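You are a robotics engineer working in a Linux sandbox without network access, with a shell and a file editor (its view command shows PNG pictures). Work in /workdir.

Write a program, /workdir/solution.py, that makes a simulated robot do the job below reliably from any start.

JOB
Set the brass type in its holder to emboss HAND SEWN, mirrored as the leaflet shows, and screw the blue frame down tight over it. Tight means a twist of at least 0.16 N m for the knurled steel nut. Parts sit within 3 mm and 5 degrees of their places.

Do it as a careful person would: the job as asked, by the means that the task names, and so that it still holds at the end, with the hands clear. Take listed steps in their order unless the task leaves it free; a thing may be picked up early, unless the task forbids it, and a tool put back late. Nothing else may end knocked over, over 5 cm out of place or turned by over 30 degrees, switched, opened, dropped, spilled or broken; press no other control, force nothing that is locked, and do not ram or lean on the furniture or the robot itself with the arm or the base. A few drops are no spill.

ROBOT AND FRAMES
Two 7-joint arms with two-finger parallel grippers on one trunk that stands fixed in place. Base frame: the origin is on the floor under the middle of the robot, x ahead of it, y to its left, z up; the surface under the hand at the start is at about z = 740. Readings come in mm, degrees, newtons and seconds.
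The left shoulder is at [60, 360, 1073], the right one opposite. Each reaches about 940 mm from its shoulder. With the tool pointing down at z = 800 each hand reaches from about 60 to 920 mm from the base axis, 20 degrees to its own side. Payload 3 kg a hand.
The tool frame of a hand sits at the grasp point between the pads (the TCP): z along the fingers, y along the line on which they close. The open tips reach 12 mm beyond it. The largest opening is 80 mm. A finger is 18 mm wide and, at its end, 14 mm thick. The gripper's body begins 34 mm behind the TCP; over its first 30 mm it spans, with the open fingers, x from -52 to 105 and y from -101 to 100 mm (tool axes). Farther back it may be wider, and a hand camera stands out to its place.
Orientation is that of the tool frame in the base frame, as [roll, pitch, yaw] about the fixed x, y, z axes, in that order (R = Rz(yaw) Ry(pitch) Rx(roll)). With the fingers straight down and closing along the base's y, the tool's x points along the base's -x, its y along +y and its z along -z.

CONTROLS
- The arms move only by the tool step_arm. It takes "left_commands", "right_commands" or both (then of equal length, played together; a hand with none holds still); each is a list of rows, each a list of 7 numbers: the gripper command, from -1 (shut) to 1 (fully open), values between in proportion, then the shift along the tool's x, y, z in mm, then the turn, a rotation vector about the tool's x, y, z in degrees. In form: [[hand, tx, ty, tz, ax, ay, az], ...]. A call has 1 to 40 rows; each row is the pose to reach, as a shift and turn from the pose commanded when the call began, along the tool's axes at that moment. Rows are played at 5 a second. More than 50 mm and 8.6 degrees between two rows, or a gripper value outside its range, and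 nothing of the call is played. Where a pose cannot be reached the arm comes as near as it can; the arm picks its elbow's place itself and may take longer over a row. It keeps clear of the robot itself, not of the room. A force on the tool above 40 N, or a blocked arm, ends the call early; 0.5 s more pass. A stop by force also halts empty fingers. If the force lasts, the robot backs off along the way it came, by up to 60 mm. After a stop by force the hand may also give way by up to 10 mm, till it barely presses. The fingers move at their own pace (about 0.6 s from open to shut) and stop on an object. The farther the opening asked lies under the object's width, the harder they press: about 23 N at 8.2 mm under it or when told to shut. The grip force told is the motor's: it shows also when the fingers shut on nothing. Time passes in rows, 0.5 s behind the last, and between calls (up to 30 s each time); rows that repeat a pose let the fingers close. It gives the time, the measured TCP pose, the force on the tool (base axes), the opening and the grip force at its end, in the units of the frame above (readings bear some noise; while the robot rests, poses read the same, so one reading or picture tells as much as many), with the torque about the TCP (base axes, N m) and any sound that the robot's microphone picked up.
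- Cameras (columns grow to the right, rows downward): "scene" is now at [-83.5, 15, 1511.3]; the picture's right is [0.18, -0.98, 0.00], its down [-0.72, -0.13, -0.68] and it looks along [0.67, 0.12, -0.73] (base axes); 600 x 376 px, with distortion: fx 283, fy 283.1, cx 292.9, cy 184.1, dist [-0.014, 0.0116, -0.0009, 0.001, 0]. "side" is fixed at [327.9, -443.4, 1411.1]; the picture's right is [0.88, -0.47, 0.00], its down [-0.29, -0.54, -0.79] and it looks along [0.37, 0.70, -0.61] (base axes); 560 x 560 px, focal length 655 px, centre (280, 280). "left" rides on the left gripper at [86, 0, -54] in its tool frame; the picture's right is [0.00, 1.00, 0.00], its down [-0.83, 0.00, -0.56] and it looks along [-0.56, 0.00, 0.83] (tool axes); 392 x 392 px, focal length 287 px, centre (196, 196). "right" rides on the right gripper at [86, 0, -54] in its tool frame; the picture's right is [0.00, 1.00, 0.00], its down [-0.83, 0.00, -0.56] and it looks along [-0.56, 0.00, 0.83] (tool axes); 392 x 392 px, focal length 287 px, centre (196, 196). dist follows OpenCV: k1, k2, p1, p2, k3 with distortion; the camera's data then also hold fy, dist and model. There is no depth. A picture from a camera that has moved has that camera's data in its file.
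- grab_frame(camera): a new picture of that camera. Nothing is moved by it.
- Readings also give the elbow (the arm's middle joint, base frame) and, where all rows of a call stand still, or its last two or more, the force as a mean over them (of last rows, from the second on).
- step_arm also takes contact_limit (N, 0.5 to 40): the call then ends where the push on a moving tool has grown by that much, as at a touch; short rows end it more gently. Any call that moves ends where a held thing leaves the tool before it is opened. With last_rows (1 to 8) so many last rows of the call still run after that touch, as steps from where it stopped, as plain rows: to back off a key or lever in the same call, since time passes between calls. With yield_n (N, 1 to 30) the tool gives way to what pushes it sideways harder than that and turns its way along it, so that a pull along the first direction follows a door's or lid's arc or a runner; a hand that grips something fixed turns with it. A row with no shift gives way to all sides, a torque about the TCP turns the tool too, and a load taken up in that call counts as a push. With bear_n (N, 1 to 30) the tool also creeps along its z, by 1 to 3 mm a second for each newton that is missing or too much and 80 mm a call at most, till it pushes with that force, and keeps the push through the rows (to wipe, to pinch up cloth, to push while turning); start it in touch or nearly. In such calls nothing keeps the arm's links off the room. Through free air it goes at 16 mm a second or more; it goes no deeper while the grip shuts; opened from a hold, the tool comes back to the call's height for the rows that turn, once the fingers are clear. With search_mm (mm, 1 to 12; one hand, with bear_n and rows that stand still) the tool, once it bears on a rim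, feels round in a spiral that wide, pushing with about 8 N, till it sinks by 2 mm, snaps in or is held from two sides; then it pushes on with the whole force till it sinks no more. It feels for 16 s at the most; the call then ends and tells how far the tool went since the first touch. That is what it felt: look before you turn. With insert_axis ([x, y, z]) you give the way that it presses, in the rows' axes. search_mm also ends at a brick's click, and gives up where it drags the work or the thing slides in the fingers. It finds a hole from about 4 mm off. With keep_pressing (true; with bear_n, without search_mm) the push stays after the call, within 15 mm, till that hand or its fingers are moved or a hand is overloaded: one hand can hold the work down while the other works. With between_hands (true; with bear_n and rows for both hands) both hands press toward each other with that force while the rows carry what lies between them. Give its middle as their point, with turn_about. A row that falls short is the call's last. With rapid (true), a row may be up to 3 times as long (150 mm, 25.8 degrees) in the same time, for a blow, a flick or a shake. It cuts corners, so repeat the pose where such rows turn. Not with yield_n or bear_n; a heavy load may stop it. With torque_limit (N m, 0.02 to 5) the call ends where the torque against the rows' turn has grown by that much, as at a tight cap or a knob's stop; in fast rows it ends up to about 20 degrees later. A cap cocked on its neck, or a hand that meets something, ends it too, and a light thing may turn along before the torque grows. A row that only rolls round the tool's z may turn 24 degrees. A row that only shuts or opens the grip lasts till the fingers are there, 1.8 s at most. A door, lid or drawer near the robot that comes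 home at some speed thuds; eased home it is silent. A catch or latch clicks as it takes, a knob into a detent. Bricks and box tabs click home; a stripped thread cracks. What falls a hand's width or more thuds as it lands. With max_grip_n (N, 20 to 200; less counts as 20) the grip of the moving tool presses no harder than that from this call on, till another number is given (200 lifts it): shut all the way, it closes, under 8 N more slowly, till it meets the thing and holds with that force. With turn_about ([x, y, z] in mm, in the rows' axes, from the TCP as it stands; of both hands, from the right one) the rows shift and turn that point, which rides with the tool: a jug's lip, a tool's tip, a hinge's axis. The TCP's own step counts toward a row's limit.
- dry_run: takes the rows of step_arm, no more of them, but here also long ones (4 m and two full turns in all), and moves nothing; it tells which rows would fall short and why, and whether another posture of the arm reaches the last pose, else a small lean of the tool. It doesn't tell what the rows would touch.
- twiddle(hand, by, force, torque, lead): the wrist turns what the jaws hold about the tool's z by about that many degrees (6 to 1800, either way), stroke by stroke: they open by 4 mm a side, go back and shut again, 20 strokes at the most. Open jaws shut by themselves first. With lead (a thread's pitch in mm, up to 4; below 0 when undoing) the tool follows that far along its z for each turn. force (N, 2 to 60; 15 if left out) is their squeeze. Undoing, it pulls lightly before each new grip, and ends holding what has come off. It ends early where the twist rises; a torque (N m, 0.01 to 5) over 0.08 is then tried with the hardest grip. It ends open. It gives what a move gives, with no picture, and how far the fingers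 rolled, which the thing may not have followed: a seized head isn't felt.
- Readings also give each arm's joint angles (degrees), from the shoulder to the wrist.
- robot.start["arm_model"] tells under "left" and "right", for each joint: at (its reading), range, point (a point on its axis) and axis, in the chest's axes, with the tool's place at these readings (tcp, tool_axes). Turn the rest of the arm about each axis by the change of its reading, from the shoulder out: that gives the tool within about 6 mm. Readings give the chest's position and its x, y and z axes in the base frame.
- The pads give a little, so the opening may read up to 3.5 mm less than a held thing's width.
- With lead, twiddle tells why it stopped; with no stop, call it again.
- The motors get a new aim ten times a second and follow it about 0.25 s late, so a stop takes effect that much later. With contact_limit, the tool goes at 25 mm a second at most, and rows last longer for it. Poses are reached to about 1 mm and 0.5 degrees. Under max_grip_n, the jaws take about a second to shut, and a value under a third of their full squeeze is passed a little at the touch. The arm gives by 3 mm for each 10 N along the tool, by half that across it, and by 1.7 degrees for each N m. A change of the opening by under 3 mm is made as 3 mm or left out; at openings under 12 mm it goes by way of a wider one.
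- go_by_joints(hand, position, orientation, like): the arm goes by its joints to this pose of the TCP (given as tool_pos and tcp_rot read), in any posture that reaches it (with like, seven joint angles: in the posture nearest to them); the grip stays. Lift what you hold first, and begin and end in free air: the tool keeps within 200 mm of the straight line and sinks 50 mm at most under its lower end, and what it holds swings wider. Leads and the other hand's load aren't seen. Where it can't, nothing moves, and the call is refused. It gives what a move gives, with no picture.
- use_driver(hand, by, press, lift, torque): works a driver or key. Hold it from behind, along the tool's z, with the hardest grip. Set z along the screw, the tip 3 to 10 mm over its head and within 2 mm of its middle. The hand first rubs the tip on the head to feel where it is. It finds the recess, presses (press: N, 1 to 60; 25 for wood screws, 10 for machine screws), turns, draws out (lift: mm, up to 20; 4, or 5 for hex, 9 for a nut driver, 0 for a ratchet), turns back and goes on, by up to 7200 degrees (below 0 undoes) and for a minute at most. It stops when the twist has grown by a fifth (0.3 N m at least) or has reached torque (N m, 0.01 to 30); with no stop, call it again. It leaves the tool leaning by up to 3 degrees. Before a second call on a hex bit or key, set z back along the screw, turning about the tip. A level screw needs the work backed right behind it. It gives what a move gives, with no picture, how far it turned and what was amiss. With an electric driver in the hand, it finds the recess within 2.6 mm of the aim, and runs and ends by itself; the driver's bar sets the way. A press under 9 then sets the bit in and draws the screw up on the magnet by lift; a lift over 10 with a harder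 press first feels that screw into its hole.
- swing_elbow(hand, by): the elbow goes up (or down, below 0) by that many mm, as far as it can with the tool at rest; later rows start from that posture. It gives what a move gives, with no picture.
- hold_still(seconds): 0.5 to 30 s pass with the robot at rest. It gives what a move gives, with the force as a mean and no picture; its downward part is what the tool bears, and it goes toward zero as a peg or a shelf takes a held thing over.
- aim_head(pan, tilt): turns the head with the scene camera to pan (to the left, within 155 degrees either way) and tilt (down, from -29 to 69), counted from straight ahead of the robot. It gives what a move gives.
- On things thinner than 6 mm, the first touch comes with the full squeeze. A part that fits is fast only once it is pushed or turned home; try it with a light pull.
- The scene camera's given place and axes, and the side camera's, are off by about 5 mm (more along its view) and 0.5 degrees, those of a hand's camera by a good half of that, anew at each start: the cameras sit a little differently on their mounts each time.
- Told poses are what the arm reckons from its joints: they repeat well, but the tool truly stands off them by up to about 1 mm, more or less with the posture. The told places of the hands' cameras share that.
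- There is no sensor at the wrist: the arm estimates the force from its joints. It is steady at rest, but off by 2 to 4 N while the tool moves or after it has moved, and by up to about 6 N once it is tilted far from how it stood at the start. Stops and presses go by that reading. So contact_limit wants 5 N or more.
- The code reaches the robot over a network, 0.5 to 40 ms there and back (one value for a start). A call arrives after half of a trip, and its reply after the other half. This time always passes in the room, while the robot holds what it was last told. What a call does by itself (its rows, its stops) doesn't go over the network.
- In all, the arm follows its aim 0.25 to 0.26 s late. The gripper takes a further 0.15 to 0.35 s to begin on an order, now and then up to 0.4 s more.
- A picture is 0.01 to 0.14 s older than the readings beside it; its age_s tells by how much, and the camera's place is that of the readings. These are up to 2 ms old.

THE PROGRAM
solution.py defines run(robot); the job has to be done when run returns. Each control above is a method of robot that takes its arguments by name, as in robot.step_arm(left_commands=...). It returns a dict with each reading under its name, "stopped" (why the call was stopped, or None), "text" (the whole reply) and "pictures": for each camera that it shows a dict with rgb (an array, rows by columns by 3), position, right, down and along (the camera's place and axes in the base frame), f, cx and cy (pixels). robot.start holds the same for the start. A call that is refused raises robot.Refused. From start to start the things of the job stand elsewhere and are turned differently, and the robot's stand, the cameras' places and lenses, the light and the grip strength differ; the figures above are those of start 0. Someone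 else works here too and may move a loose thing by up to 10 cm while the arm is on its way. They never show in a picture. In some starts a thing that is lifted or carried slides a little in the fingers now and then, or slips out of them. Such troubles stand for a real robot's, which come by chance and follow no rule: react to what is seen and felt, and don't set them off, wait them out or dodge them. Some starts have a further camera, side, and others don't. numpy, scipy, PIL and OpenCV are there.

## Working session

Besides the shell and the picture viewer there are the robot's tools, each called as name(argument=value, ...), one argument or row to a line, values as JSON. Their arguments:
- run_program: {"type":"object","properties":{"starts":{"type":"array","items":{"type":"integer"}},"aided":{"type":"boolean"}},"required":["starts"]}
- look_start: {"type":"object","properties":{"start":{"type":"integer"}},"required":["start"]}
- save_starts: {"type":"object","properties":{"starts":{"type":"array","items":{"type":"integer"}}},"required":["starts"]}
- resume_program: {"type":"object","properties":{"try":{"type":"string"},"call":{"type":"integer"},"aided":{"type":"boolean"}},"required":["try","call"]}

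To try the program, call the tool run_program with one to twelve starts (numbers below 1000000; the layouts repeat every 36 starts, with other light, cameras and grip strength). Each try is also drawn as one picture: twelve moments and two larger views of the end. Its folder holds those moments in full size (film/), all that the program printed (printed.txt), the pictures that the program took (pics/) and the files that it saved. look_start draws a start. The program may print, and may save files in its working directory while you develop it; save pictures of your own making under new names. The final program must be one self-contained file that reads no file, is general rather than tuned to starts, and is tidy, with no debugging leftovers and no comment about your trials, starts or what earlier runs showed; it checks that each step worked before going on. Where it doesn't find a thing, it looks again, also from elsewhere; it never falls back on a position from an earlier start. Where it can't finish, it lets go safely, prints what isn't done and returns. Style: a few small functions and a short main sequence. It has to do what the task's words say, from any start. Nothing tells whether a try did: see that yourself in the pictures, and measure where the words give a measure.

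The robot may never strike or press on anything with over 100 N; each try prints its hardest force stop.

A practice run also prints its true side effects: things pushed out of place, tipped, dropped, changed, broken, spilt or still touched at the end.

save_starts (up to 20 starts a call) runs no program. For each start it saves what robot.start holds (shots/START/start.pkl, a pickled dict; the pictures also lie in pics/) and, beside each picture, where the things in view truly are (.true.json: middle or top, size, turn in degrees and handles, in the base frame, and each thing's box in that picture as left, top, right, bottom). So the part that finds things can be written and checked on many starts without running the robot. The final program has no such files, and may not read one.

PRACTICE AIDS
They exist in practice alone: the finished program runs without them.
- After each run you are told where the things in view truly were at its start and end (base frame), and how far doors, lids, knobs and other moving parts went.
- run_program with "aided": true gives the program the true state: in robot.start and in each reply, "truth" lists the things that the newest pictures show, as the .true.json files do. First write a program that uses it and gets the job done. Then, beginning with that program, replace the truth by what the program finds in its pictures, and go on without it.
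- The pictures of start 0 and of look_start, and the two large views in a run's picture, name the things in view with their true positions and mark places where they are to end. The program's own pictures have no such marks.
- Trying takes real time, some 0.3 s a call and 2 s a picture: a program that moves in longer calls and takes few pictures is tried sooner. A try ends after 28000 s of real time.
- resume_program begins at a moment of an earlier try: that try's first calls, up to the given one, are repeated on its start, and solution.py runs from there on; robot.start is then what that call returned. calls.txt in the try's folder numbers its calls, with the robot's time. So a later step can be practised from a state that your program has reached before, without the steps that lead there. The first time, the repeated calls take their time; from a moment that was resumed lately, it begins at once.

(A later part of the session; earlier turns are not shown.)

```bash
cd /workdir && cat src/g_bench.py src/h_handle.py
```

```text
# ---------------------------------------------------------------- the bench

def filled(corners, spacing):
    """Points all over the faces of a box."""
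    low, high = corners.min(0), corners.max(0)
    points = grid(*[np.linspace(a, b, int((b - a) / spacing) + 2) for a, b in zip(low, high)])
    return points[((points == low) | (points == high)).any(1)]


HAND = np.concatenate([filled(box(52, 204, -60, -36), 10), filled(box(66, 204, -105, -60), 14),
                       filled(box(24, 50, -100, -47, x=-42), 10), filled(box(100, 140, -150, -105, y=-20), 20),
                       filled(box(100, 100, -290, -150), 30),
                       apply(shift(86, 0, -54) @ turn(y=-34), filled(box(26, 30, -22, 0), 8))])
FINGERS = np.r_[filled(box(20, 15, -9, 12, y=7.5), 4), filled(box(22, 20, -36, -20, y=17), 7)]


def read_map(values, points):
    """The values of a map with cells of 1 mm under some points."""
    return values[tuple(np.clip(np.int32((points - MAP[0, 0])[:, :2].round()), 0, np.array(values.shape) - 1).T)]


def clearance(heights, tool, opening):
    """How far the hand stays above a map of heights."""
    fingers = FINGERS + [0, opening / 2, 0]
    points = apply(tool, np.r_[HAND, fingers, fingers * [1, -1, 1]])
    return np.min(points[:, 2] - TABLE - read_map(heights, points))


def raised(heights, bodies):
    """A map of heights, in cells of 1 mm, with these convex bodies standing on it."""
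    tops = np.zeros_like(heights)
    for body in sorted((body - MAP[0, 0] for body in bodies), key=lambda body: body[:, 2].max()):
        paint(tops, body[:, 1::-1], body[:, 2].max())
    return np.maximum(heights, tops)


class Bench:
    """The two arms, and what is known of the things before them."""

    def __init__(self, robot):
        self.left, self.right = self.arms = [Arm(robot, "left"), Arm(robot, "right")]
        self.holder = self.frame = self.leaflet = None
        self.loose = []                 # blocks and nuts that lie about
        self.fitted = []                # parts on the holder, each with its pose in the holder's frame
        self.spots = []                 # places that are still to be looked at
        self.tried = []                 # tool poses of the grasps on the part at hand
        self.mishaps = 0
        self.outlooks = cycle([(0, 0), (60, -25), (-60, -50)])      # how each overview is shifted and turned
        self.bare = None                # the map of bare table top
        self.ground = np.zeros(np.int32(np.array(MAP.shape[:2]) * CELL), np.float32)

    @property
    def needed(self):
        return PARTS[len(self.fitted):]

    def map_ground(self, views):
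        """Notes the bare table top, and the heights of what stays on it: trays, the frame's rest and the leaflet."""
        self.bare = np.uint8(chart(views, "table", TRAY / 2) > 0.5)
        trays = cv2.morphologyEx(np.uint8(chart(views, "table", TRAY) < 0.5), cv2.MORPH_OPEN, np.ones((28, 28)))
        x, y, _ = np.moveaxis(apply(inv(self.leaflet.pose), MAP), 2, 0)
        leaflet = np.clip((y + 6) * 2.75, 0, 270) * (abs(x) < 218)
        ground = cv2.resize(np.float32(np.maximum(trays * TRAY, leaflet)), self.ground.shape[::-1], interpolation=cv2.INTER_NEAREST)
        self.ground = raised(ground, [apply(self.frame.pose, body) for body in FRAME_REST])

    def things(self):
        fitted = [Thing(part.name, part.shape, self.holder.pose @ place) for part, place in self.fitted]
        return [self.holder] + [self.frame] * (self.frame is not None) + self.loose + fitted

    def known(self, kind):
        return [thing for thing in self.things() if thing.kind == kind]

    def forget(self, thing):
        self.loose = [part for part in self.loose if part is not thing]

    def strays(self):
        """The loose parts that lie on the holder or right beside it."""
        return [part for part in self.loose if (abs(apply(inv(self.holder.pose), part.middle)[:2]) < (150, 42)).all()]

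    def failures(self, tool):
        """How many grasps like this one have gone wrong."""
        return sum(gap(tool, tried) < 12 and swing(tool, tried) < 25 for tried in self.tried)

    def heights(self, without=None):
        bodies = [apply(t.pose, body) for t in self.things() if t is not without for body in t.shape.bodies]
        return raised(self.ground, bodies + [circle(20, 40 if kind == "block" else 19) + spot for kind, spot in self.spots])

    def route(self, arm, start, goal):
        """Poses that lead up from start, across well clear of the leaflet, and down to goal."""
        height = max(TRAVEL, min(start[2, 3], goal[2, 3]))
        ends = [at([*pose[:2, 3], max(height, pose[2, 3])], pose) for pose in (start, goal)]
        across = arm.path(*ends)
        halfway = across[len(across) // 2].copy()
        halfway[2, 3] = max(end[2, 3] for end in ends)
        for back in (0, 50, 100, 150):
            stops = [start, ends[0], *(shift(x=-back) @ pose for pose in (ends[0], halfway, ends[1])), ends[1], goal]
            if gap(at([*start[:2, 3], goal[2, 3]], start), goal) < 8 and swing(start, goal) < 8:
                stops = [start, goal]
            poses = [pose for a, b in zip(stops, stops[1:]) if not np.allclose(a, b, atol=0.01) for pose in arm.path(a, b)]
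            if all(clearance(self.ground, pose, arm.opening) > 0 for pose in poses if pose[2, 3] >= TRAVEL):
                break
        return poses + [goal]

    def park(self, arm):
        """Brings an arm to its rest; by its joints from high up, where it cannot follow the straight way."""
        if gap(arm.pose, arm.rest) < 30 and not arm.wound:
            return
        if arm.play(self.route(arm, arm.aim, arm.rest)):
            arm.move(at([*arm.pose[:2, 3], arm.rest[2, 3]], arm.pose))
        if arm.pose[2, 3] < TABLE + 250:
            raise Trouble(f"the {arm.name} arm does not get to its rest")
        arm.unwind()

    def make_way(self, arm):
        self.park(self.right if arm is self.left else self.left)

    def can_visit(self, arm, goals):
        if not all(map(arm.reaches, goals)):
            return False
        self.make_way(arm)
        if arm.wound:
            self.park(arm)
        return arm.can_follow([pose for a, b in zip([arm.aim] + goals, goals) for pose in self.route(arm, a, b)])

    def travel(self, arm, goal):
        """Brings an arm to a pose in free air, with the other one out of its way."""
        self.make_way(arm)
        stopped = arm.play(self.route(arm, arm.aim, goal) + [goal] * 2)
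        arm.aim = arm.pose
        if stopped:
            raise Trouble(f"the {arm.name} arm did not get where it should: {stopped}")

    def views(self, arm, poses):
        views = []
        for pose in poses:
            arm.opening = SHUT if arm.load else 80.0
            self.travel(arm, pose)
            views.append(arm.look())
        return views


# ---------------------------------------------------------------- looking

def overview(bench, aside, yaw):
    """Pictures of the whole work place, from high up."""
    views = []
    for arm, near, far in ((bench.right, 60, -180), (bench.left, 540, 300)):
        corners = ((600, near), (400, near), (400, far), (600, far))
        views += bench.views(arm, [shift(x, y + aside, TABLE + 260) @ turn(z=yaw * arm.side) @ DOWN for x, y in corners])
    return views


def look_around(bench, arm, thing):
    """Pictures from three sides of the end of a long thing that is nearer to an arm."""
    over = min(apply(thing.pose, [[-90, 0, 95], [90, 0, 95]]), key=lambda end: np.linalg.norm(end - arm.shoulder))
    poses = [shift(*over) @ turn(z=arm.easy_yaw(over) + yaw) @ DOWN for yaw in (110, 0, -110)]
    return bench.views(arm, [pose for pose in poses if bench.can_visit(arm, [pose])])


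def survey(bench):
    """Finds the leaflet and the frame, sets the cameras right by that, finds the holder and notes where parts may lie."""
    views = overview(bench, *next(bench.outlooks))
    bench.leaflet, bench.frame = find_leaflet(views), find_frame(views)
    bench.map_ground(views)
    close = [view for arm in bench.arms for view in look_around(bench, arm, bench.frame)]
    if calibrate(bench.arms, bench.frame, views + close) < 0.7:
        raise Trouble("the pictures of the frame do not agree")
    bench.leaflet, bench.holder = find_leaflet(views), find_holder(views + close)
    bench.map_ground(views)
    note_spots(bench, views)


def note_spots(bench, views, near=None):
    """Lists the places that show a part of which nothing is known yet: all on this work place, or those near a point."""
    spots = []
    for kind, find in (("nut", nut_spots), ("block", block_spots)):
        for view, thing in product(views, [bench.leaflet] + bench.known(kind)):
            view.ignore(thing)
        for spot in find(views):
            wanted = abs(spot[1] - bench.holder.middle[1]) < 485 and spot[0] < 1000 if near is None else apart(spot, near) < 220
            if wanted and all(apart(spot, old) > 15 for _, old in spots + bench.spots):
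                spots.append((kind, spot))
    bench.spots[:0] = sorted(spots, key=lambda found: -found[1][1] if near is None else apart(found[1], near))


def looks_at(bench, point, distance=1.0):
    """Pairs of pictures of a point, each from other sides, as far as the hands get there."""
    arms = sorted(bench.arms, key=lambda arm: gap(arm.pose, shift(*point)))
    for pitch, yaw, arm in product((0, 15, 30), np.roll((0, -45, 45, -80, 80), -bench.mishaps), arms):
        frame = shift(*point[:2], TABLE + 16) @ turn(z=heading(point - arm.shoulder) + yaw) @ turn(y=-pitch)
        eyes = np.array([(-50, -25, 134), (-120, 25, 134)]) * (distance + pitch / 120)
        poses = [frame @ shift(*eye + [86, 0, -54]) @ DOWN for eye in eyes]
        if all(clearance(bench.ground, pose, 80) > 12 for pose in poses) and bench.can_visit(arm, poses):
            yield bench.views(arm, poses)


def look_over(bench, point):
    """Pictures of the surroundings of a point."""
    for views in looks_at(bench, point, 2.3):
        return views
    return overview(bench, *next(bench.outlooks))


def inspect(bench, kind, spot):
    """Takes a close look at a spot, from two sides if need be, and notes the part that lies there."""
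    near = [part for part in bench.known(kind) if apart(part.middle, spot) < 80]
    for views in islice(looks_at(bench, spot), 2):
        for view, part in product(views, near):
            view.ignore(part)
        part = (find_nut if kind == "nut" else find_block)(spot, views)
        if part:
            if not any(thing.covers(part.middle) for thing in bench.things()):
                bench.loose.append(part)
            return


def worth_a_look(bench, kind, spot):
    """Whether parts of this kind are lacking, or the spot lies close to one that may have to be grasped."""
    known = Counter(part.name for part in bench.loose)
    missing = Counter(bench.needed) - known
    lacking = missing["nut"] > 0 if kind == "nut" else sum(missing[sign] for sign in SIGNS) > known[UNREAD]
    return lacking or any(apart(spot, part.middle) < 60 for part in bench.loose)


def find_parts(bench, name):
    """The loose parts of this name; for a sign that shows nowhere, the unread blocks, the nearest in width first."""
    for attempt in range(4):
        if attempt:
            note_spots(bench, overview(bench, *next(bench.outlooks)))
        while wanted := [k for k, spot in enumerate(bench.spots) if worth_a_look(bench, *spot)]:
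            inspect(bench, *bench.spots.pop(wanted[0]))
        parts = [(-gap(part.pose, bench.holder.pose), part) for part in bench.loose if part.name == name]
        if not parts and name != "nut":
            parts = [(-abs(np.ptp(p.shape.corners[:, 0]) - SIGNS[name][0]), p) for p in bench.loose if p.name == UNREAD]
        if parts:
            return [part for _, part in ranked(parts)]
    raise Missing(f"no {name} was found")

# ---------------------------------------------------------------- taking things up and setting them down

# How a block may be set down: upright, on an edge of its foot from which it rights itself, or on one of its sides.
ATTITUDES = [turn(), turn(x=20), turn(x=-20), turn(y=90), turn(y=-90), turn(x=100), turn(x=-100)]
BLOCK_GRIP, NUT_GRIP = 25.0, 13.6       # height of the TCP over a part's sole
HELD = (1, 0.3, 0.2, 0.4, 0.5, 0.3)     # the spread of a held thing's pose, in the tool's axes
SLID = (4, 0.3, 2, 0.4, 6, 0.3)         # the same, if it has slid between the fingers


@dataclass
class Grasp:
    arm: Arm
    tool: np.ndarray
    opening: float
    grip: np.ndarray                    # the tool's pose in the thing's frame


def workable(tool, roll=0.6):
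    """Whether the hand points down enough, with its camera not too low."""
    return abs(tool[2, 1]) < roll and -0.66 < tool[2, 0] < 0.88 and tool[2, 2] < -0.45


def grasp_at(arm, heights, pose, grip, opening, slack):
    """The grasp with this grip, lifted by up to slack to clear what is about; None if there is none."""
    tool = pose @ grip
    if not arm.reaches(tool):
        return None
    lift = max(0, 1.2 - min(clearance(heights, tool @ shift(z=back), opening) for back in (0, -16)))
    tool = shift(z=lift) @ tool
    return Grasp(arm, tool, opening, inv(pose) @ tool) if lift <= slack else None


def square_grips(part, pose):
    """Grips on two opposite sides of a part, each with a cost and an attitude in which it can set the part down."""
    nut = part.name == "nut"
    for spin, lean in product(range(0, 360, 30 if nut else 90), range(-180, 180, 5)):
        grip = shift(z=NUT_GRIP if nut else BLOCK_GRIP) @ turn(z=spin) @ turn(y=lean) @ DOWN
        if workable(pose @ grip):
            for attitude in ATTITUDES[:1] if nut else ATTITUDES:
                if workable(attitude @ grip, 0.1):
                    yield tilt(attitude) + 10 * (spin % 180 > 0 and not nut), grip, attitude


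def loose_grips(part, pose):
    """Grips from any side, which do for carrying a part as it lies; each with a cost and that attitude."""
    x, y, _ = apply(pose, part.shape.middle)
    top, attitude = apply(pose, part.shape.corners)[:, 2].max(), at([0, 0, 0], pose)
    for yaw, lean, aside in product(range(0, 360, 10), range(-40, 61, 10), (0, -8, 8)):
        grip = inv(pose) @ shift(x, y, top - 5) @ turn(z=yaw) @ shift(x=lean / 6 + aside) @ turn(y=lean) @ DOWN
        yield 150 + 6 * abs(aside) + 3 * np.degrees(np.arccos(abs(grip[:3, 1]).max() - 1e-9)), grip, attitude


def bite(part, grip):
    """The area of a pad that a part lies before."""
    outline = cv2.convexHull(np.float32(apply(inv(grip), part.shape.corners)[:, ::2]))
    return cv2.intersectConvexConvex(outline, np.float32([(-9, -9), (9, -9), (9, 12), (-9, 12)]))[0]


def span(thing, grip):
    """The opening that a thing fills."""
    return 2 * abs(apply(inv(grip), thing.shape.corners)[:, 1]).max()


def ways_to_move(bench, part, pose, heights):
    """Grasps on a part that lies at pose, each with the attitude in which it can be set down; the best first."""
    ways = [(4 * play - cost - tilt(pose @ grip @ DOWN) / 2 - 400 * bench.failures(pose @ grip), play, grip, attitude)
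            for cost, grip, attitude in [*square_grips(part, pose), *loose_grips(part, pose)] for play in (9, 4)]
    for (_, play, grip, attitude), arm in product(ranked(ways), bench.arms):
        grasp = grasp_at(arm, heights, pose, grip, span(part, grip) + play, 20)
        if grasp and bite(part, grasp.grip) > 65:
            yield grasp, attitude


def free_places(bench, heights):
    """Points on the bare table with room around them, before both arms; the best first."""
    bare = bench.bare * (cv2.resize(heights, MAP.shape[1::-1], interpolation=cv2.INTER_AREA) == 0)
    room = np.minimum(cv2.distanceTransform(np.uint8(bare), cv2.DIST_L2, 5) * CELL, 110)
    worth = np.where(room > 45, room - np.linalg.norm(MAP[..., :2] - [450, 60], axis=2) / 3, -999)
    return peaks(np.float32(worth), -60, 50)[:6]


def resting_places(bench, part, attitude):
    """Poses in which to leave a part in this attitude: first those from which the left hand can go on with it."""
    low = apply(attitude, part.shape.corners)[:, 2].min() - part.shape.corners[:, 2].min()
    centred = at(-apply(attitude, part.shape.middle) * [1, 1, 0] - [0, 0, low], attitude)
    heights, upright, others = bench.heights(), tilt(attitude) < 50, []
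    for place in free_places(bench, heights):
        if upright:
            best = heading(bench.holder.pose[:, 0]) - heading(attitude[:, 0])
        else:
            best = bench.left.easy_yaw(place) - 70 - heading(attitude[:, 2])
        for yaw in sorted(range(-150, 181, 30), key=abs)[:12 if upright else 5]:
            pose = shift(*place) @ turn(z=best + yaw) @ centred
            ways = islice(ways_to_move(bench, part, pose, heights), 1)
            if upright or any(tilt(then) < tilt(attitude) - 45 for _, then in ways):
                yield pose
            else:
                others.append(pose)
    yield from others


def approach(bench, arm, thing, tool):
    """Brings the hand over a thing and takes a last look at where that is. Returns the tool's pose, set right by it."""
    bench.tried.append(tool)
    bench.travel(arm, shift(z=50) @ tool)
    pose, met = fit(thing.shape, thing.pose, [arm.look()], FLAT, reaches=(7, 5, 4, 3, 2))
    if met < 0.4 or gap(pose, thing.pose) > 6:
        raise Lost(thing, f"the {thing.name} is no longer where it was")
    tool, thing.pose = pose @ inv(thing.pose) @ tool, pose
    return tool


def take(bench, thing, grasp):
    """Takes a thing up."""
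    arm = grasp.arm
    arm.opening = grasp.opening
    tool = approach(bench, arm, thing, grasp.tool)
    near = tool @ shift(z=-16)
    if arm.play(arm.path(arm.aim, near, 12) + arm.path(near, tool, 6) + [tool] * 2, contact_limit=12):
        raise Lost(thing, f"the fingers met something on their way to the {thing.name}")
    arm.set_fingers(SHUT)
    if not 8 < arm.width < min(grasp.opening - 2, span(thing, grasp.grip) + 3.5):
        raise Lost(thing, f"the fingers did not shut on the {thing.name}")
    x, _, z, _ = inv(tool) @ arm.pose[:, 3]
    arm.load, arm.grip = thing, grasp.grip @ shift(x, 0, z)
    bench.forget(thing)


def check_grip(arm, view):
    """Measures how the load sits in the fingers now. Returns the share of its edges that are met."""
    def fitted(spread, doubt, x, z=0, lean=0):
        start = view.tool @ shift(x, 0, z) @ turn(y=lean) @ inv(arm.grip)
        pose, met = fit(arm.load.shape, start, [view], spread, view.tool, (8, 6, 4, 3, 2))
        return met - doubt - swing(view.tool, pose @ arm.grip) / 200, met, pose

    fits = [fitted(HELD, 0, x) for x in (-1.5, 0, 1.5)]
    _, met, pose = best_of(fits + [fitted(SLID, 0.1, *start) for start in grid([-3, 0, 3], [0, 4, 8], [-20, 0, 20])])
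    arm.grip = inv(pose) @ view.tool
    return met


def let_go(bench, arm, opening):
    """Takes the push off the hand as it opens, and lifts it."""
    arm.load, arm.opening = None, opening
    arm.play([arm.pose] * 2)
    bench.travel(arm, shift(z=45) @ arm.aim)


def set_down(bench, arm, pose):
    """Sets the load on the table at pose, and looks how it came to rest."""
    part = arm.load
    bench.travel(arm, shift(z=12) @ pose @ arm.grip)
    arm.move(shift(z=-3) @ pose @ arm.grip, 1.5, contact_limit=7)
    let_go(bench, arm, arm.width + 12)
    bench.tried.clear()
    if part.name == "frame":
        bench.frame = part
    else:
        inspect(bench, part.kind, np.r_[apply(pose, part.shape.middle)[:2], TABLE])


def find_place(bench, grasp, poses, heights, visits):
    """The first of the poses at which the arm can let go of what it holds, after these visits."""
    for pose in poses:
        there = grasp_at(grasp.arm, heights, pose, grasp.grip, grasp.opening, 3 if tilt(pose) < 30 else 10)
        if there and bench.can_visit(grasp.arm, visits + [there.tool]):
            return there.tool @ inv(grasp.grip)
    return None


def put_aside(bench, arm):
    """Stands the load on a free place of the table; the frame goes back to where it lay."""
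    part, heights = arm.load, bench.heights(arm.load)
    poses = [part.pose] if part.name == "frame" else resting_places(bench, part, turn())
    pose = find_place(bench, Grasp(arm, arm.pose, arm.width + 8, arm.grip), poses, heights, [])
    if pose is None:
        raise Missing(f"there is no room for the {part.name}")
    set_down(bench, arm, pose)


def restage(bench, part):
    """Moves a part to where the left hand can take it better, standing it up if that can be done.

    Returns whether there was a way to do so.
    """
    heights, places = bench.heights(part), {}
    for grasp, attitude in islice(ways_to_move(bench, part, part.pose, heights), 400):
        if not bench.can_visit(grasp.arm, [grasp.tool]):
            continue
        if id(attitude) not in places:
            places[id(attitude)] = list(islice(resting_places(bench, part, attitude), 24 if tilt(attitude) < 50 else 8))
        pose = find_place(bench, grasp, places[id(attitude)], heights, [grasp.tool])
        if pose is not None:
            take(bench, part, grasp)
            set_down(bench, grasp.arm, pose)
            return True
    return False


def way_out(corners, heights):
    """The short slide that gives a body with these corners the most room."""
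    free = np.uint8(heights < corners[:, 2].min() - TABLE + 3)
    room = cv2.distanceTransform(free, cv2.DIST_L2, 5) - cv2.distanceTransform(1 - free, cv2.DIST_L2, 5)
    return max(circle(35, 0, count=36), key=lambda way: sum(read_map(room, corners + way / k).min() for k in (1, 2, 4, 8)))


def slide_out(bench, part):
    """Draws a hemmed-in part toward the open, with the shut fingertips on its top. Returns whether there was a way."""
    heights, corners = bench.heights(part), apply(part.pose, part.shape.corners)
    way, top = way_out(corners, heights), shift(*part.middle[:2], corners[:, 2].max() + 12)
    for aside, yaw, arm in product((0, 5), sorted(range(-170, 180, 10), key=abs), bench.arms):
        tool = top @ turn(z=arm.easy_yaw(part.middle) + yaw) @ shift(x=aside) @ DOWN
        clear = all(clearance(heights, shift(*way * k) @ tool, SHUT) > 0 for k in (0, 0.5, 1))
        if clear and bench.can_visit(arm, [tool]):
            arm.opening = SHUT
            tool = approach(bench, arm, part, tool)
            arm.move(shift(z=6) @ tool, 12, contact_limit=12)
            arm.move(shift(z=-4) @ tool, 1.5, contact_limit=6)
            arm.play([arm.aim] * 5 + arm.path(arm.aim, shift(*way) @ arm.aim, 3), bear_n=7)
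            let_go(bench, arm, SHUT)
            bench.forget(part)
            inspect(bench, part.kind, part.middle + way / 2)
            return True
    return False


def grasp_for(bench, part, choices):
    """A grasp of the left hand that takes a part straight to its place, and that place; None if there is none."""
    arm, heights = bench.left, bench.heights(part)
    for play, (grip, goal) in product((10, 6), choices(part)):
        if workable(part.pose @ grip) and not bench.failures(part.pose @ grip) and clearance(bench.ground, goal @ grip, 30) > 0:
            grasp = grasp_at(arm, heights, part.pose, grip, 21 + play, 2)
            if grasp and bench.can_visit(arm, [grasp.tool, goal @ grip]):
                return grasp, goal
    return None


def fetch(bench, name, choices):
    """Gets a part into the left hand, once the holder is clear of strays. Returns the pose that it is to go to.

    choices(part) lists the grips that will do, each with such a pose.
    """
    for _ in range(18):
        parts, strays = find_parts(bench, name), bench.strays()
        for part in parts:
            if part.name == name and not strays and (way := grasp_for(bench, part, choices)):
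                take(bench, part, way[0])
                return way[1]
        parts = strays or parts
        if not any(move(bench, part) for move in (restage, slide_out) for part in parts):
            raise Lost(parts[0], f"the {parts[0].name} cannot be grasped where it seems to lie")
    raise Missing(f"the {name} does not come to hand")
```

```bash
cd /workdir && cat src/i_job.py; grep -n -A12 slide_out runs/027_start241/log.txt | cut -c1-220 | head -50
```

```text
# ---------------------------------------------------------------- the job

def sight_holder(bench, view):
    """Measures where the holder's long edges run in a picture. Its ends show too little to go by."""
    pose = bench.holder.pose
    others = [(t.shape, t.pose) for t in bench.things()[1:]] + [(view.arm.load.shape, view.tool @ inv(view.arm.grip))]
    fits = [fit(HOLDER, pose, [view], (0.01, 2, 0.01, 0.01, 0.01, yaw), pose, (6, 4, 3, 2), others) for yaw in (0.01, 1)]
    pose, met = fits[0] if fits[0][1] > fits[1][1] - 0.06 else fits[1]
    if met < 0.3:
        raise Lost(bench.holder, "the holder is no longer where it was")
    bench.holder.pose = pose


def sight_stud(bench, view, side):
    """Measures where a stud stands out of the frame, and moves the holder's place to suit."""
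    foot = apply(bench.holder.pose, [side * STUD, 0, DECK + 5])
    start = shift(*foot) @ turn(z=heading(view.camera[:3, 3] - foot))
    met, pose = best_of(fit(STUD_END, start @ shift(x, y), [view], (3, 3, 0.01, 0.01, 0.01, 0.01), reaches=(4, 3, 2))[::-1]
                        for x, y in grid([-2, 0, 2], [-2, 0, 2]))
    if met < 0.5:
        raise Lost(bench.holder, "the holder is no longer where it was")
    bench.holder.pose = pose @ inv(start) @ bench.holder.pose


def hover(bench, place, above):
    """Brings the load near a place on the holder, and measures how it is held. Returns the picture."""
    arm = bench.left
    bench.travel(arm, bench.holder.pose @ shift(*above) @ place @ arm.grip)
    view = arm.look()
    if check_grip(arm, view) < 0.3:
        raise Trouble(f"the {arm.load.name} sits badly in the fingers")
    return view


def lower(bench, place, start, tries, step, margin, force=9):
    """Lowers the load from start above a place on the holder, at each of these offsets till it sinks to within margin.

    Returns the height over the place at which it seems to sit.
    """
    arm = bench.left
    for x, y in tries:
        goal = bench.holder.pose @ shift(x, y) @ place @ arm.grip
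        arm.move(shift(z=start) @ goal)
        arm.move(shift(z=-1) @ goal, step, contact_limit=force)
        height = (inv(bench.holder.pose) @ arm.pose @ inv(arm.grip) - place)[2, 3]
        if height < margin:
            return height
        arm.move(shift(z=start - height) @ arm.aim)
    raise Lost(bench.holder, f"the {arm.load.name} does not go down into its place")


def seated(bench, thing, place, slack=2.8):
    """Whether a thing sits in its place on the holder, by one picture or else by two. If so, it is noted there."""
    arm, goal, views = bench.left, bench.holder.pose @ place, []
    others = [(t.shape, t.pose) for t in bench.things()]
    for pose in (arm.aim, shift(z=10) @ arm.aim @ shift(x=-15, y=30)):
        views += bench.views(arm, [pose])
        down, up = [fit(thing.shape, goal, views, (2, 2, play, play, play, 2), reaches=(7, 5, 4, 3, 2), blocked=others)
                    for play in (0.3, 2)]
        thing.pose, met = down if down[1] > up[1] - 0.1 else up
        if met > 0.35 and gap(thing.pose, goal) < slack and tilt(thing.pose) < 5:
            bench.fitted.append((thing, place))
            return True
    return False


def set_block(bench, index):
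    """Sets a block in the channel, close against the one before it."""
    arm, sign = bench.left, ROW[index]
    width = SIGNS[sign][0]
    slot = shift(sum(SIGNS[s][0] for s in ROW[:index]) + (width - CHANNEL) / 2, 0, FLOOR)
    aside = np.clip(10.5 - width / 2, 0, 3.5) if index else 0

    def choices(block):
        places = [slot @ turn(z=spin) for spin in ((0, 180) if sign in SYMMETRIC else (0,))]
        tools = [slot @ shift(aside, 0, BLOCK_GRIP) @ turn(z=spin) @ DOWN for spin in (0, 180)]
        pairs = [(inv(place) @ tool, bench.holder.pose @ place) for tool in tools for place in places]
        return sorted(pairs, key=lambda pair: max(arm.strain(block.pose @ pair[0]), arm.strain(pair[1] @ pair[0])))

    goal = fetch(bench, sign, choices)
    place = inv(bench.holder.pose) @ goal
    sight_holder(bench, hover(bench, place, (0, 0, 45)))
    last = index == len(ROW) - 1
    room = 0.6 if last else 3
    height = lower(bench, place, 36, [(room + x, y) for x, y in ((0, 0), (1, 0), (0, 1), (0, -1), (-1, 0))], 5, 5)
    if not last:
        arm.move(bench.holder.pose @ shift(-1.2, 0, height) @ place @ arm.grip, 1.2)
    block = arm.load
    let_go(bench, arm, 30)
    if not seated(bench, block, place):
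        raise Lost(block, f"the {sign} does not sit in its place")


def set_frame(bench):
    """Lays the frame over the type and onto the studs."""
    bench.frame = bench.frame or find_fallen_frame(overview(bench, *next(bench.outlooks)))
    arm, frame = bench.left, bench.frame
    heights = bench.heights(frame)
    place = shift(z=DECK) @ turn(z=0 if frame.pose[:3, 0] @ bench.holder.pose[:3, 0] > 0 else 180)
    spins = sorted((turn(), turn(z=180)), key=lambda spin: arm.strain(frame.pose @ spin @ DOWN))
    grips = [spin @ shift(x, 0, 12.4) @ DOWN for x in (-14, 14, -40, 40) for spin in spins]
    grips.sort(key=lambda grip: bench.failures(frame.pose @ grip))
    for grip, opening in product(grips, (56, 50)):
        grasp = grasp_at(arm, heights, frame.pose, grip, opening, 1.5)
        if grasp and bench.can_visit(arm, [grasp.tool, bench.holder.pose @ place @ grasp.grip]):
            break
    else:
        raise Lost(frame, "the frame cannot be grasped where it seems to lie")
    take(bench, frame, grasp)
    bench.frame = None
    sight_holder(bench, hover(bench, place, (0, 60 * np.sign(apply(inv(bench.holder.pose), frame.middle)[1]), 50)))
    arm.move(bench.holder.pose @ shift(z=45) @ place @ arm.grip)
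    lower(bench, place, 26, [(0, 0), (0, 1), (0, -1), (1, 0), (-1, 0), (1, 1), (-1, -1), (1, -1), (-1, 1)], 3, 5)
    let_go(bench, arm, 54)
    if not seated(bench, frame, place):
        raise Lost(frame, "the frame does not sit in its place")


def start_nut(bench, place):
    """Feels for the tip of a stud with the held nut, till that sinks onto the thread."""
    arm = bench.left
    sight_stud(bench, hover(bench, place, (0, 0, 24)), np.sign(place[0, 3]))
    tries = np.r_[grid([0, -1.3, 1.3], [0], [0]), grid([-0.7, 0.7], [-1.2, 1.2], [0]), grid([-2.6, 2.6], [0], [0])]
    if tilt(arm.grip @ DOWN) < 6:
        lower(bench, place, 6.5, (tries @ (place @ arm.grip)[:3, :3].T)[:, :2], 1, 1.6, 6)
        check_grip(arm, arm.look())
    if tilt(arm.grip @ DOWN) > 6:
        raise Trouble("the nut sits aslant in the fingers")


def rolled(start, axis, angle, step, sink=0.0):
    """Poses that turn the tool clockwise about the upright through the point axis, as it sinks."""
    count = int(abs(angle) / step + 0.99)
    shares = np.arange(1, count + 1) / max(count, 1)
    return [shift(*axis) @ shift(z=-sink * k) @ turn(z=-angle * k) @ inv(shift(*axis)) @ start for k in shares]


def twist(arm, point, yaw, angle, step):
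    """Grips the nut afresh with the hand at a point and heading, turns it and lets go.

    Returns the twist at the end of the turn: what the wrist's reading falls by as the fingers open.
    """
    start = shift(*point) @ turn(z=arm.yaw(arm.aim)) @ DOWN
    arm.play(arm.path(arm.aim, start) + rolled(start, point, arm.yaw(start) - yaw, 22))
    arm.set_fingers(SHUT)
    if arm.width < 17:
        raise Trouble("the nut came off its stud")
    arm.play(rolled(arm.aim, point, angle, step, PITCH * angle / 360))
    held = arm.torque[2]
    arm.set_fingers(29)
    return held - arm.torque[2]


def run_down(bench, place):
    """Screws the started nut down, till several short twists have each met the twist asked for."""
    arm = bench.left
    x, y, top = (bench.holder.pose @ place)[:3, 3]
    seat, wound = TABLE + DECK + 5, arm.yaw(arm.aim)
    arm.play(rolled(arm.aim, (arm.pose @ inv(arm.grip))[:3, 3], 160, 8), bear_n=4)
    arm.load = None
    arm.set_fingers(29)
    for height in np.arange(top - 0.5, seat - 0.3, -PITCH * STROKE / 360):
        twist(arm, [x, y, height + NUT_GRIP + 1], wound, STROKE, 19)
    point, twists = [x, y, seat + NUT_GRIP + 0.8], []
    for _ in range(6):
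        twist(arm, point, wound, STROKE, 19)
        twists += [twist(arm, point, wound - STROKE + 7.5 * k, 10, 2) for k in range(8)]
        if sum(value > TIGHT for value in twists) >= 3:
            return
    raise Missing("the nut does not get tight")


def screw_nut(bench, side):
    """Starts a nut on one of the studs, runs it down onto the frame and tightens it."""
    arm = bench.left
    stud = apply(bench.holder.pose, [side * STUD, 0, STUD_TOP - 3])
    wound = arm.easy_yaw(stud) + STROKE / 2

    def choices(nut):
        grips = [(spin, shift(z=NUT_GRIP) @ turn(z=spin) @ DOWN) for spin in range(0, 360, 15)]
        grips.sort(key=lambda g: arm.strain(nut.pose @ g[1]) + 400 * abs((nut.pose @ g[1])[2, 1]))
        return [(grip, shift(*stud) @ turn(z=wound - spin)) for spin, grip in grips if nut.shape is NUT]

    place = inv(bench.holder.pose) @ fetch(bench, "nut", choices)
    nut = arm.load
    start_nut(bench, place)
    run_down(bench, place)
    let_go(bench, arm, 32)
    if not seated(bench, nut, shift(side * STUD, 0, DECK + 5), 6):
        raise Missing("the nut is tight, but not down on the frame")


def empty_hands(bench):
    """Sets down what the hands hold and lifts them clear. Returns the things that have dropped, each with where."""
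    dropped = []
    for arm in bench.arms:
        if arm.load and arm.width < 6:
            dropped.append((arm.load, arm.pose[:3, 3]))
        elif arm.load:
            put_aside(bench, arm)
        if gap(arm.pose, arm.rest) > 30:
            let_go(bench, arm, max(arm.opening, arm.width + 8))
    return dropped


def check_row(bench):
    """Looks whether the blocks at the open end of the row still stand. Returns those that don't."""
    upset = []
    while 0 < len(bench.fitted) < len(ROW):
        block, place = bench.fitted.pop()
        over = bench.holder.pose @ place @ shift(z=BLOCK_GRIP + 45)
        bench.travel(bench.left, min((over @ DOWN, over @ turn(z=180) @ DOWN), key=bench.left.strain))
        if seated(bench, block, place):
            break
        upset.append(block)
    return upset


def recover(bench, trouble):
    """Empties the hands, looks whether the work has suffered, and looks for what has gone astray."""
    astray = empty_hands(bench)
    if isinstance(trouble, Lost) and trouble.thing is bench.holder:
        find_holder_again(bench)
    elif isinstance(trouble, Lost):
        astray.append((trouble.thing, trouble.thing.middle))
    astray += [(block, block.middle) for block in check_row(bench)[:1]]
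    for thing, point in astray:
        bench.forget(thing)
        if thing.name == "frame":
            bench.frame = find_fallen_frame(look_over(bench, point))
        else:
            note_spots(bench, look_over(bench, point), point)


def find_holder_again(bench):
    """Looks whether the holder has moved; with the frame on it, by that frame."""
    views, old = look_over(bench, bench.holder.middle), bench.holder.pose
    if "frame" in bench.needed:
        pose = find_holder(views).pose
    else:
        pose = find_frame(views, DECK).pose @ shift(z=-DECK)
        pose = pose @ turn(z=0 if swing(pose, old) < 90 else 180)
    if gap(pose, old) > 1.5 or swing(pose, old) > 0.6:
        bench.holder.pose = pose


def next_step(bench):
    done = len(bench.fitted)
    if bench.holder is None:
        survey(bench)
    elif done < len(ROW):
        set_block(bench, done)
    elif done == len(ROW):
        set_frame(bench)
    else:
        screw_nut(bench, -1 if done == len(ROW) + 1 else 1)
    bench.tried.clear()


def assemble(bench):
    """Does step after step; after a mishap it sets things right and goes on from there."""
    mishap = None
    while bench.needed:
        try:
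            if mishap:
                recover(bench, mishap)
            mishap = None
            next_step(bench)
        except Trouble as trouble:
            print("Setting right:", trouble)
            mishap = trouble
            bench.mishaps += 1
            if bench.mishaps > 30:
                raise Missing("it went wrong time and again") from trouble


def run(robot):
    bench = Bench(robot)
    try:
        assemble(bench)
    except (Missing, robot.Refused) as trouble:
        print(f"Stopped, as {trouble}. Not in place:", ", ".join(bench.needed))
        with suppress(Trouble, Missing, robot.Refused):
            empty_hands(bench)
    for arm in bench.arms:
        with suppress(Trouble, robot.Refused):
            bench.park(arm)


11: 855.2 #520   slide_out  nut<[640.7 256.5   0.3] y0.0 t0.0>
12- 860.7 #522    . l 18  [640.8 256.5 812.9] F [ 1.2  1.8 -0.1] Tz 0.04 w 0.0 22.6 j [ -7  32  16 118 -15  32 -55]  
13- 860.7 #523    pic 2
14- 860.7 #523      fit <[640.8 257.1   0.3] y0.0 t0.0> met 0.59 moved [ 0.   0.7 -0. ] [0. 0. 0.] [('knurled ', [642.0, 254.0, 745.0], -71.0, 0)]
15- 863.4 #524    . l 6 {'contact_limit': 12} [641.  257.2 768.9] F [2.2 1.6 0.4] Tz 0.07 w 0.0 22.3 j [ -5  37  14 116 -18  29 -53]  
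16- 865.6 #525    . l 9 {'contact_limit': 6} [640.9 257.8 761.8] F [0.6 0.7 0.6] Tz 0.11 w 0.0 22.9 j [ -4  38  13 116 -18  28 -53] stopped in row 8 (left hand): the force on the tool changed by as much as was asked; the
17- 869.5 #526    . l 17 {'bear_n': 7} [672.2 240.5 761.5] F [-3.3  3.6  7.2] Tz 0.09 w 0.0 22.5 j [ -3  42  14 108 -18  32 -53]  
18- 870.5 #527    . l 2  [672.2 240.5 761.5] F [-2.8  3.4  6.7] Tz 0.12 w 0.0 22.5 j [ -3  42  14 108 -18  32 -53]  
19- 872.0 #528    . l 5  [671.  240.7 803. ] F [ 1.7  0.8 -0.8] Tz 0.0 w 0.0 22.4 j [ -4  37  15 110 -16  36 -54]  
20- 872.0 #528    inspect  nut [656.  248.4 745.7]
21- 876.2 #530     . l 18  [700.1 247.3 836. ] F [-0.6  0.7 -1.2] Tz -0.01 w 79.4 0.1 j [ 14  36  -4 104   4  40  42]  
22- 876.2 #531     pic 3
23- 877.8 #532     . l 5  [613.4 250.  836.2] F [ 1.3  0.2 -0.5] Tz -0.04 w 79.4 0.1 j [ 16  24  -4 124   3  32  43]  
--
27: 877.8 #533   slide_out -> True
28- 877.8 #534   take  nut<[670.  240.    0.3] y-0.0 t0.0> G(left <[670.  240.   13.9] y120.0 t180.0> o31)
29- 882.2 #535    . l 16  [670.3 240.3 804. ] F [ 1.4  0.9 -1. ] Tz 0.0 w 31.0 0.0 j [ -1  36  12 110 -12  35 -41]  
30- 882.2 #536    pic 5
31- 882.2 #536      fit <[670.1 240.8   0.3] y-0.0 t0.0> met 0.63 moved [0.  0.8 0. ] [-0. -0.  0.] [('knurled ', [671.0, 238.0, 745.0], -71.0, 0)]
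32- 885.2 #537    . l 8 {'contact_limit': 12} [670.1 240.8 754.2] F [ 2.2 -0.1 -2.1] Tz 0.17 w 31.0 0.1 j [  1  42  10 108 -14  30 -40]  
33- 886.5 #538    . l 2  [670.1 240.8 754.3] F [ 2.1 -0.3 -2.1] Tz 0.17 w 20.9 28.9 j [  1  42  10 108 -14  30 -40]  
34- 886.5 #538   start_nut  <[128.5   0.   34. ] y176.0 t0.0>
35- 886.5 #538    hover  <[128.5   0.   34. ] y176.0 t0.0> (0 0 24)
36- 890.7 #539     . l 18  [605.3 158.2 812.1] F [ 1.6  0.4 -1.4] Tz 0.04 w 20.9 29.0 j [ 22  29  -2 120   2  30  49]  
37- 890.7 #540     pic 6 ([607.0, 157.0, 803.0], 19.0, 0)
38- 890.7 #540     check_grip left 
39- 890.7 #540        fit <[605.2 158.4  58. ] y89.8 t0.1> met 0.51 moved [-0.5  1.4 -0.1] [ 0. -0.  0.] [('knurled ', [607.0, 157.0, 803.0], 19.0, 0)]
```

```bash
cd /workdir && cat runs/*/printed.txt | grep -i "setting right\|Stopped" | sed 's/the [A-Za-z]* /the X /' | cut -c1-80 | sort | uniq -c | sort -rn | head -30; grep -l "holder is no longer" runs/*/printed.txt; awk 'length>120' src/*.py | wc -l; cat sm.py
```

```text
     87 Setting right: the X cannot be grasped where it seems to lie
     51 Setting right: the X slipped out of the fingers
     24 Setting right: the X did not come to hand
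      6 Stopped, as it went wrong time and again. Not done: block 1 (diamond), block 2 (
      4 Stopped, as no nut was found. Not in place: nut
      4 Setting right: the X is no longer where it was
      3 Stopped, as the X cannot be grasped where it lies. Not done: the second nut
      3 Stopped, as the X cannot be grasped where it lies. Not done: block 7 (D), block 
      3 Stopped, as it went wrong time and again. Not done: the X nut
      3 Stopped, as it went wrong time and again. Not done: block 3 (W), block 4 (E), bl
      2 Stopped, as no diamond was found. Not done: block 11 (diamond), the frame, the X
      2 Stopped, as it went wrong time and again. Not in place: blank, D, N, A, H, diamo
      1 dict_keys(['stopped', 'text', 'time', 'left_tool_pos', 'left_tcp_rot', 'left_con
      1 dict_keys(['stopped', 'text', 'taken', 'truth', 'pictures']) taken
      1 ['arm_model', 'chest axes', 'chest position', 'head pan, tilt', "left joints all
      1 Trying again: the X arm did not get where it should: stopped in row 8 (right han
      1 Stopped, as the X does not get tight. Not done: the first nut, the second nut
      1 Stopped, as the X cannot be grasped where it lies. Not done: block 5 (S), block 
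      1 Stopped, as the X cannot be grasped where it lies. Not done: block 11 (diamond),
      1 Stopped, as the X cannot be grasped where it lies. Not done: block 10 (H), block
      1 Stopped, as test over. Not in place: blank, D, N, A, H, diamond, frame, nut, nut
      1 Stopped, as row 1 steps farther than a row can; nothing moved. Not done: the X n
      1 Stopped, as row 1 steps farther than a row can; nothing moved. Not done: block 9
      1 Stopped, as no nut was found. Not done: the X nut
      1 Stopped, as no W was found. Not done: block 3 (W), block 4 (E), block 5 (S), blo
      1 Stopped, as no E was found. Not done: block 4 (E), block 5 (S), block 6 (blank),
      1 Stopped, as no D was found. Not done: block 7 (D), block 8 (N), block 9 (A), blo
      1 Stopped, as no A was found. Not done: block 9 (A), block 10 (H), block 11 (diamo
      1 Stopped, as it went wrong time and again. Not in place: nut
      1 Stopped, as it went wrong time and again. Not in place: S, blank, D, N, A, H, di
runs/024_start223/printed.txt
24
"""summary of dev runs"""
import sys,re
for d in sys.argv[1:]:
    L=open(d+'/log.txt').read().split('\n')
    tw=[float(l.split()[-1]) for l in L if 'twist ->' in l]
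    cnt=lambda s:sum(s in l for l in L)
    print('==',d,'t',[l for l in L if l.strip()][-1].split()[0],'restage',cnt(' restage  '),'dry',cnt('dry:'),'40N',cnt('passed its limit'),'twists',len(tw),'last8',tw[-8:])
    for l in L:
        if re.search('PRINT|REFUSED|Error|passed its limit|left the|thud|blocked',l): print('   ',re.sub(r' j \[.*?\]','',l)[:210])
```

```bash
cd /workdir && cp -r src src_bak_032 && awk 'length>120{print FILENAME":"FNR": "length": "$0}' src/*.py; cat ed.py
```

```text
src/b_view.py:7: 122: FINGER = [grid([-10, 10], [0, 16], [-9, 12]), np.r_[grid([-11, 11], [6, 20], [-8]), grid([-12, 12], [8, 32], [-22, -40])]]
src/b_view.py:66: 122:     shown, seen = np.moveaxis(sum(v.sample(np.dstack([getattr(v, layer) * v.free, v.free]), points) for v in views), 2, 0)
src/c_shapes.py:94: 124:     tones = sum(cv2.remap(view.tone, np.float32(lines + k * along[:, None]), None, cv2.INTER_CUBIC) for k in (-1, 0, 1)) / 3
src/e_find.py:62: 130:     blue = [find_patch(chart(views, "blue", z + 4), box(285, 44, -1, 1), box(315, 80, -1, 1), z) for z in (0, 14, DECK, STUD_TOP)]
src/f_parts.py:15: 121:                 "19,-78 -25,-77 -44,-70 -61,-55 -66,-35 -36,-31 -17,-51 10,-53 30,-43 32,-30 17,-17 -32,-5 -51,7 -61,28 "
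src/f_parts.py:31: 125:     return cv2.GaussianBlur(np.float32(cv2.resize(picture, None, fx=0.2, fy=0.2, interpolation=cv2.INTER_AREA)), (0, 0), 1.2)
src/f_parts.py:50: 123:             matches = [cv2.matchTemplate(face[edge:len(FACE) - edge], glyph, cv2.TM_CCOEFF_NORMED).max() for face in faces]
src/f_parts.py:91: 121:     """Fits a block or nut, flat on its support unless leaning suits clearly better. Returns its match, name and pose."""
src/f_parts.py:105: 122:         brass = np.prod([v.sample(v.brass * v.free, near[None])[0] for v in views], 0) * (np.hypot(*points[:, :2].T) < 24)
src/f_parts.py:128: 129:     fits = [best_of(fit_part(s, pose, views) for s in ("blank", "diamond", "S", "D", "M", "W")) for *_, pose in ranked(fits)[:5]]
src/f_parts.py:168: 124:     marks = np.array([[cv2.GaussianBlur(np.maximum(nut_marks(v, level), 0), (0, 0), 1) for level in levels] for v in views])
src/f_parts.py:172: 123:     fits = [fit_part("nut", shift(*hole) @ attitude @ shift(z=-11), views) for hole, attitude in product(holes, attitudes)]
src/f_parts.py:184: 125:     met, pose = best_of(fit(NUT_RIM, start, views, (5, 5, 3, 8, 8, 8), middle, (8, 6, 4, 3, 2, 2))[::-1] for start in starts)
src/g_bench.py:63: 132:         ground = cv2.resize(np.float32(np.maximum(trays * TRAY, leaflet)), self.ground.shape[::-1], interpolation=cv2.INTER_NEAREST)
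src/g_bench.py:86: 124:         return raised(self.ground, bodies + [circle(20, 40 if kind == "block" else 19) + spot for kind, spot in self.spots])
src/g_bench.py:99: 123:             poses = [pose for a, b in zip(stops, stops[1:]) if not np.allclose(a, b, atol=0.01) for pose in arm.path(a, b)]
src/g_bench.py:149: 121:         views += bench.views(arm, [shift(x, y + aside, TABLE + 260) @ turn(z=yaw * arm.side) @ DOWN for x, y in corners])
src/g_bench.py:161: 122:     """Finds the leaflet and the frame, sets the cameras right by that, finds the holder and notes where parts may lie."""
src/g_bench.py:174: 121:     """Lists the places that show a part of which nothing is known yet: all on this work place, or those near a point."""
src/g_bench.py:180: 128:             wanted = abs(spot[1] - bench.holder.middle[1]) < 485 and spot[0] < 1000 if near is None else apart(spot, near) < 220
src/h_handle.py:205: 123:     return max(circle(35, 0, count=36), key=lambda way: sum(read_map(room, corners + way / k).min() for k in (1, 2, 4, 8)))
src/h_handle.py:232: 128:         if workable(part.pose @ grip) and not bench.failures(part.pose @ grip) and clearance(bench.ground, goal @ grip, 30) > 0:
src/i_job.py:8: 121:     fits = [fit(HOLDER, pose, [view], (0.01, 2, 0.01, 0.01, 0.01, yaw), pose, (6, 4, 3, 2), others) for yaw in (0.01, 1)]
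src/i_job.py:19: 123:     met, pose = best_of(fit(STUD_END, start @ shift(x, y), [view], (3, 3, 0.01, 0.01, 0.01, 0.01), reaches=(4, 3, 2))[::-1]
def sub(f,a,b):
    f='/workdir/src/'+f if not f.startswith('/') else f
    s=open(f).read(); assert s.count(a)==1,(f,a,s.count(a)); open(f,'w').write(s.replace(a,b))
def fn(f,name,new):
    """replace a top-level function"""
    import re
    f='/workdir/src/'+f; s=open(f).read()
    m=re.search(r'^def %s\(.*?(?=^\S|\Z)'%name,s,re.S|re.M); assert m,name
    open(f,'w').write(s[:m.start()]+(new.strip('\n')+'\n\n\n' if new else '')+s[m.end():])
```

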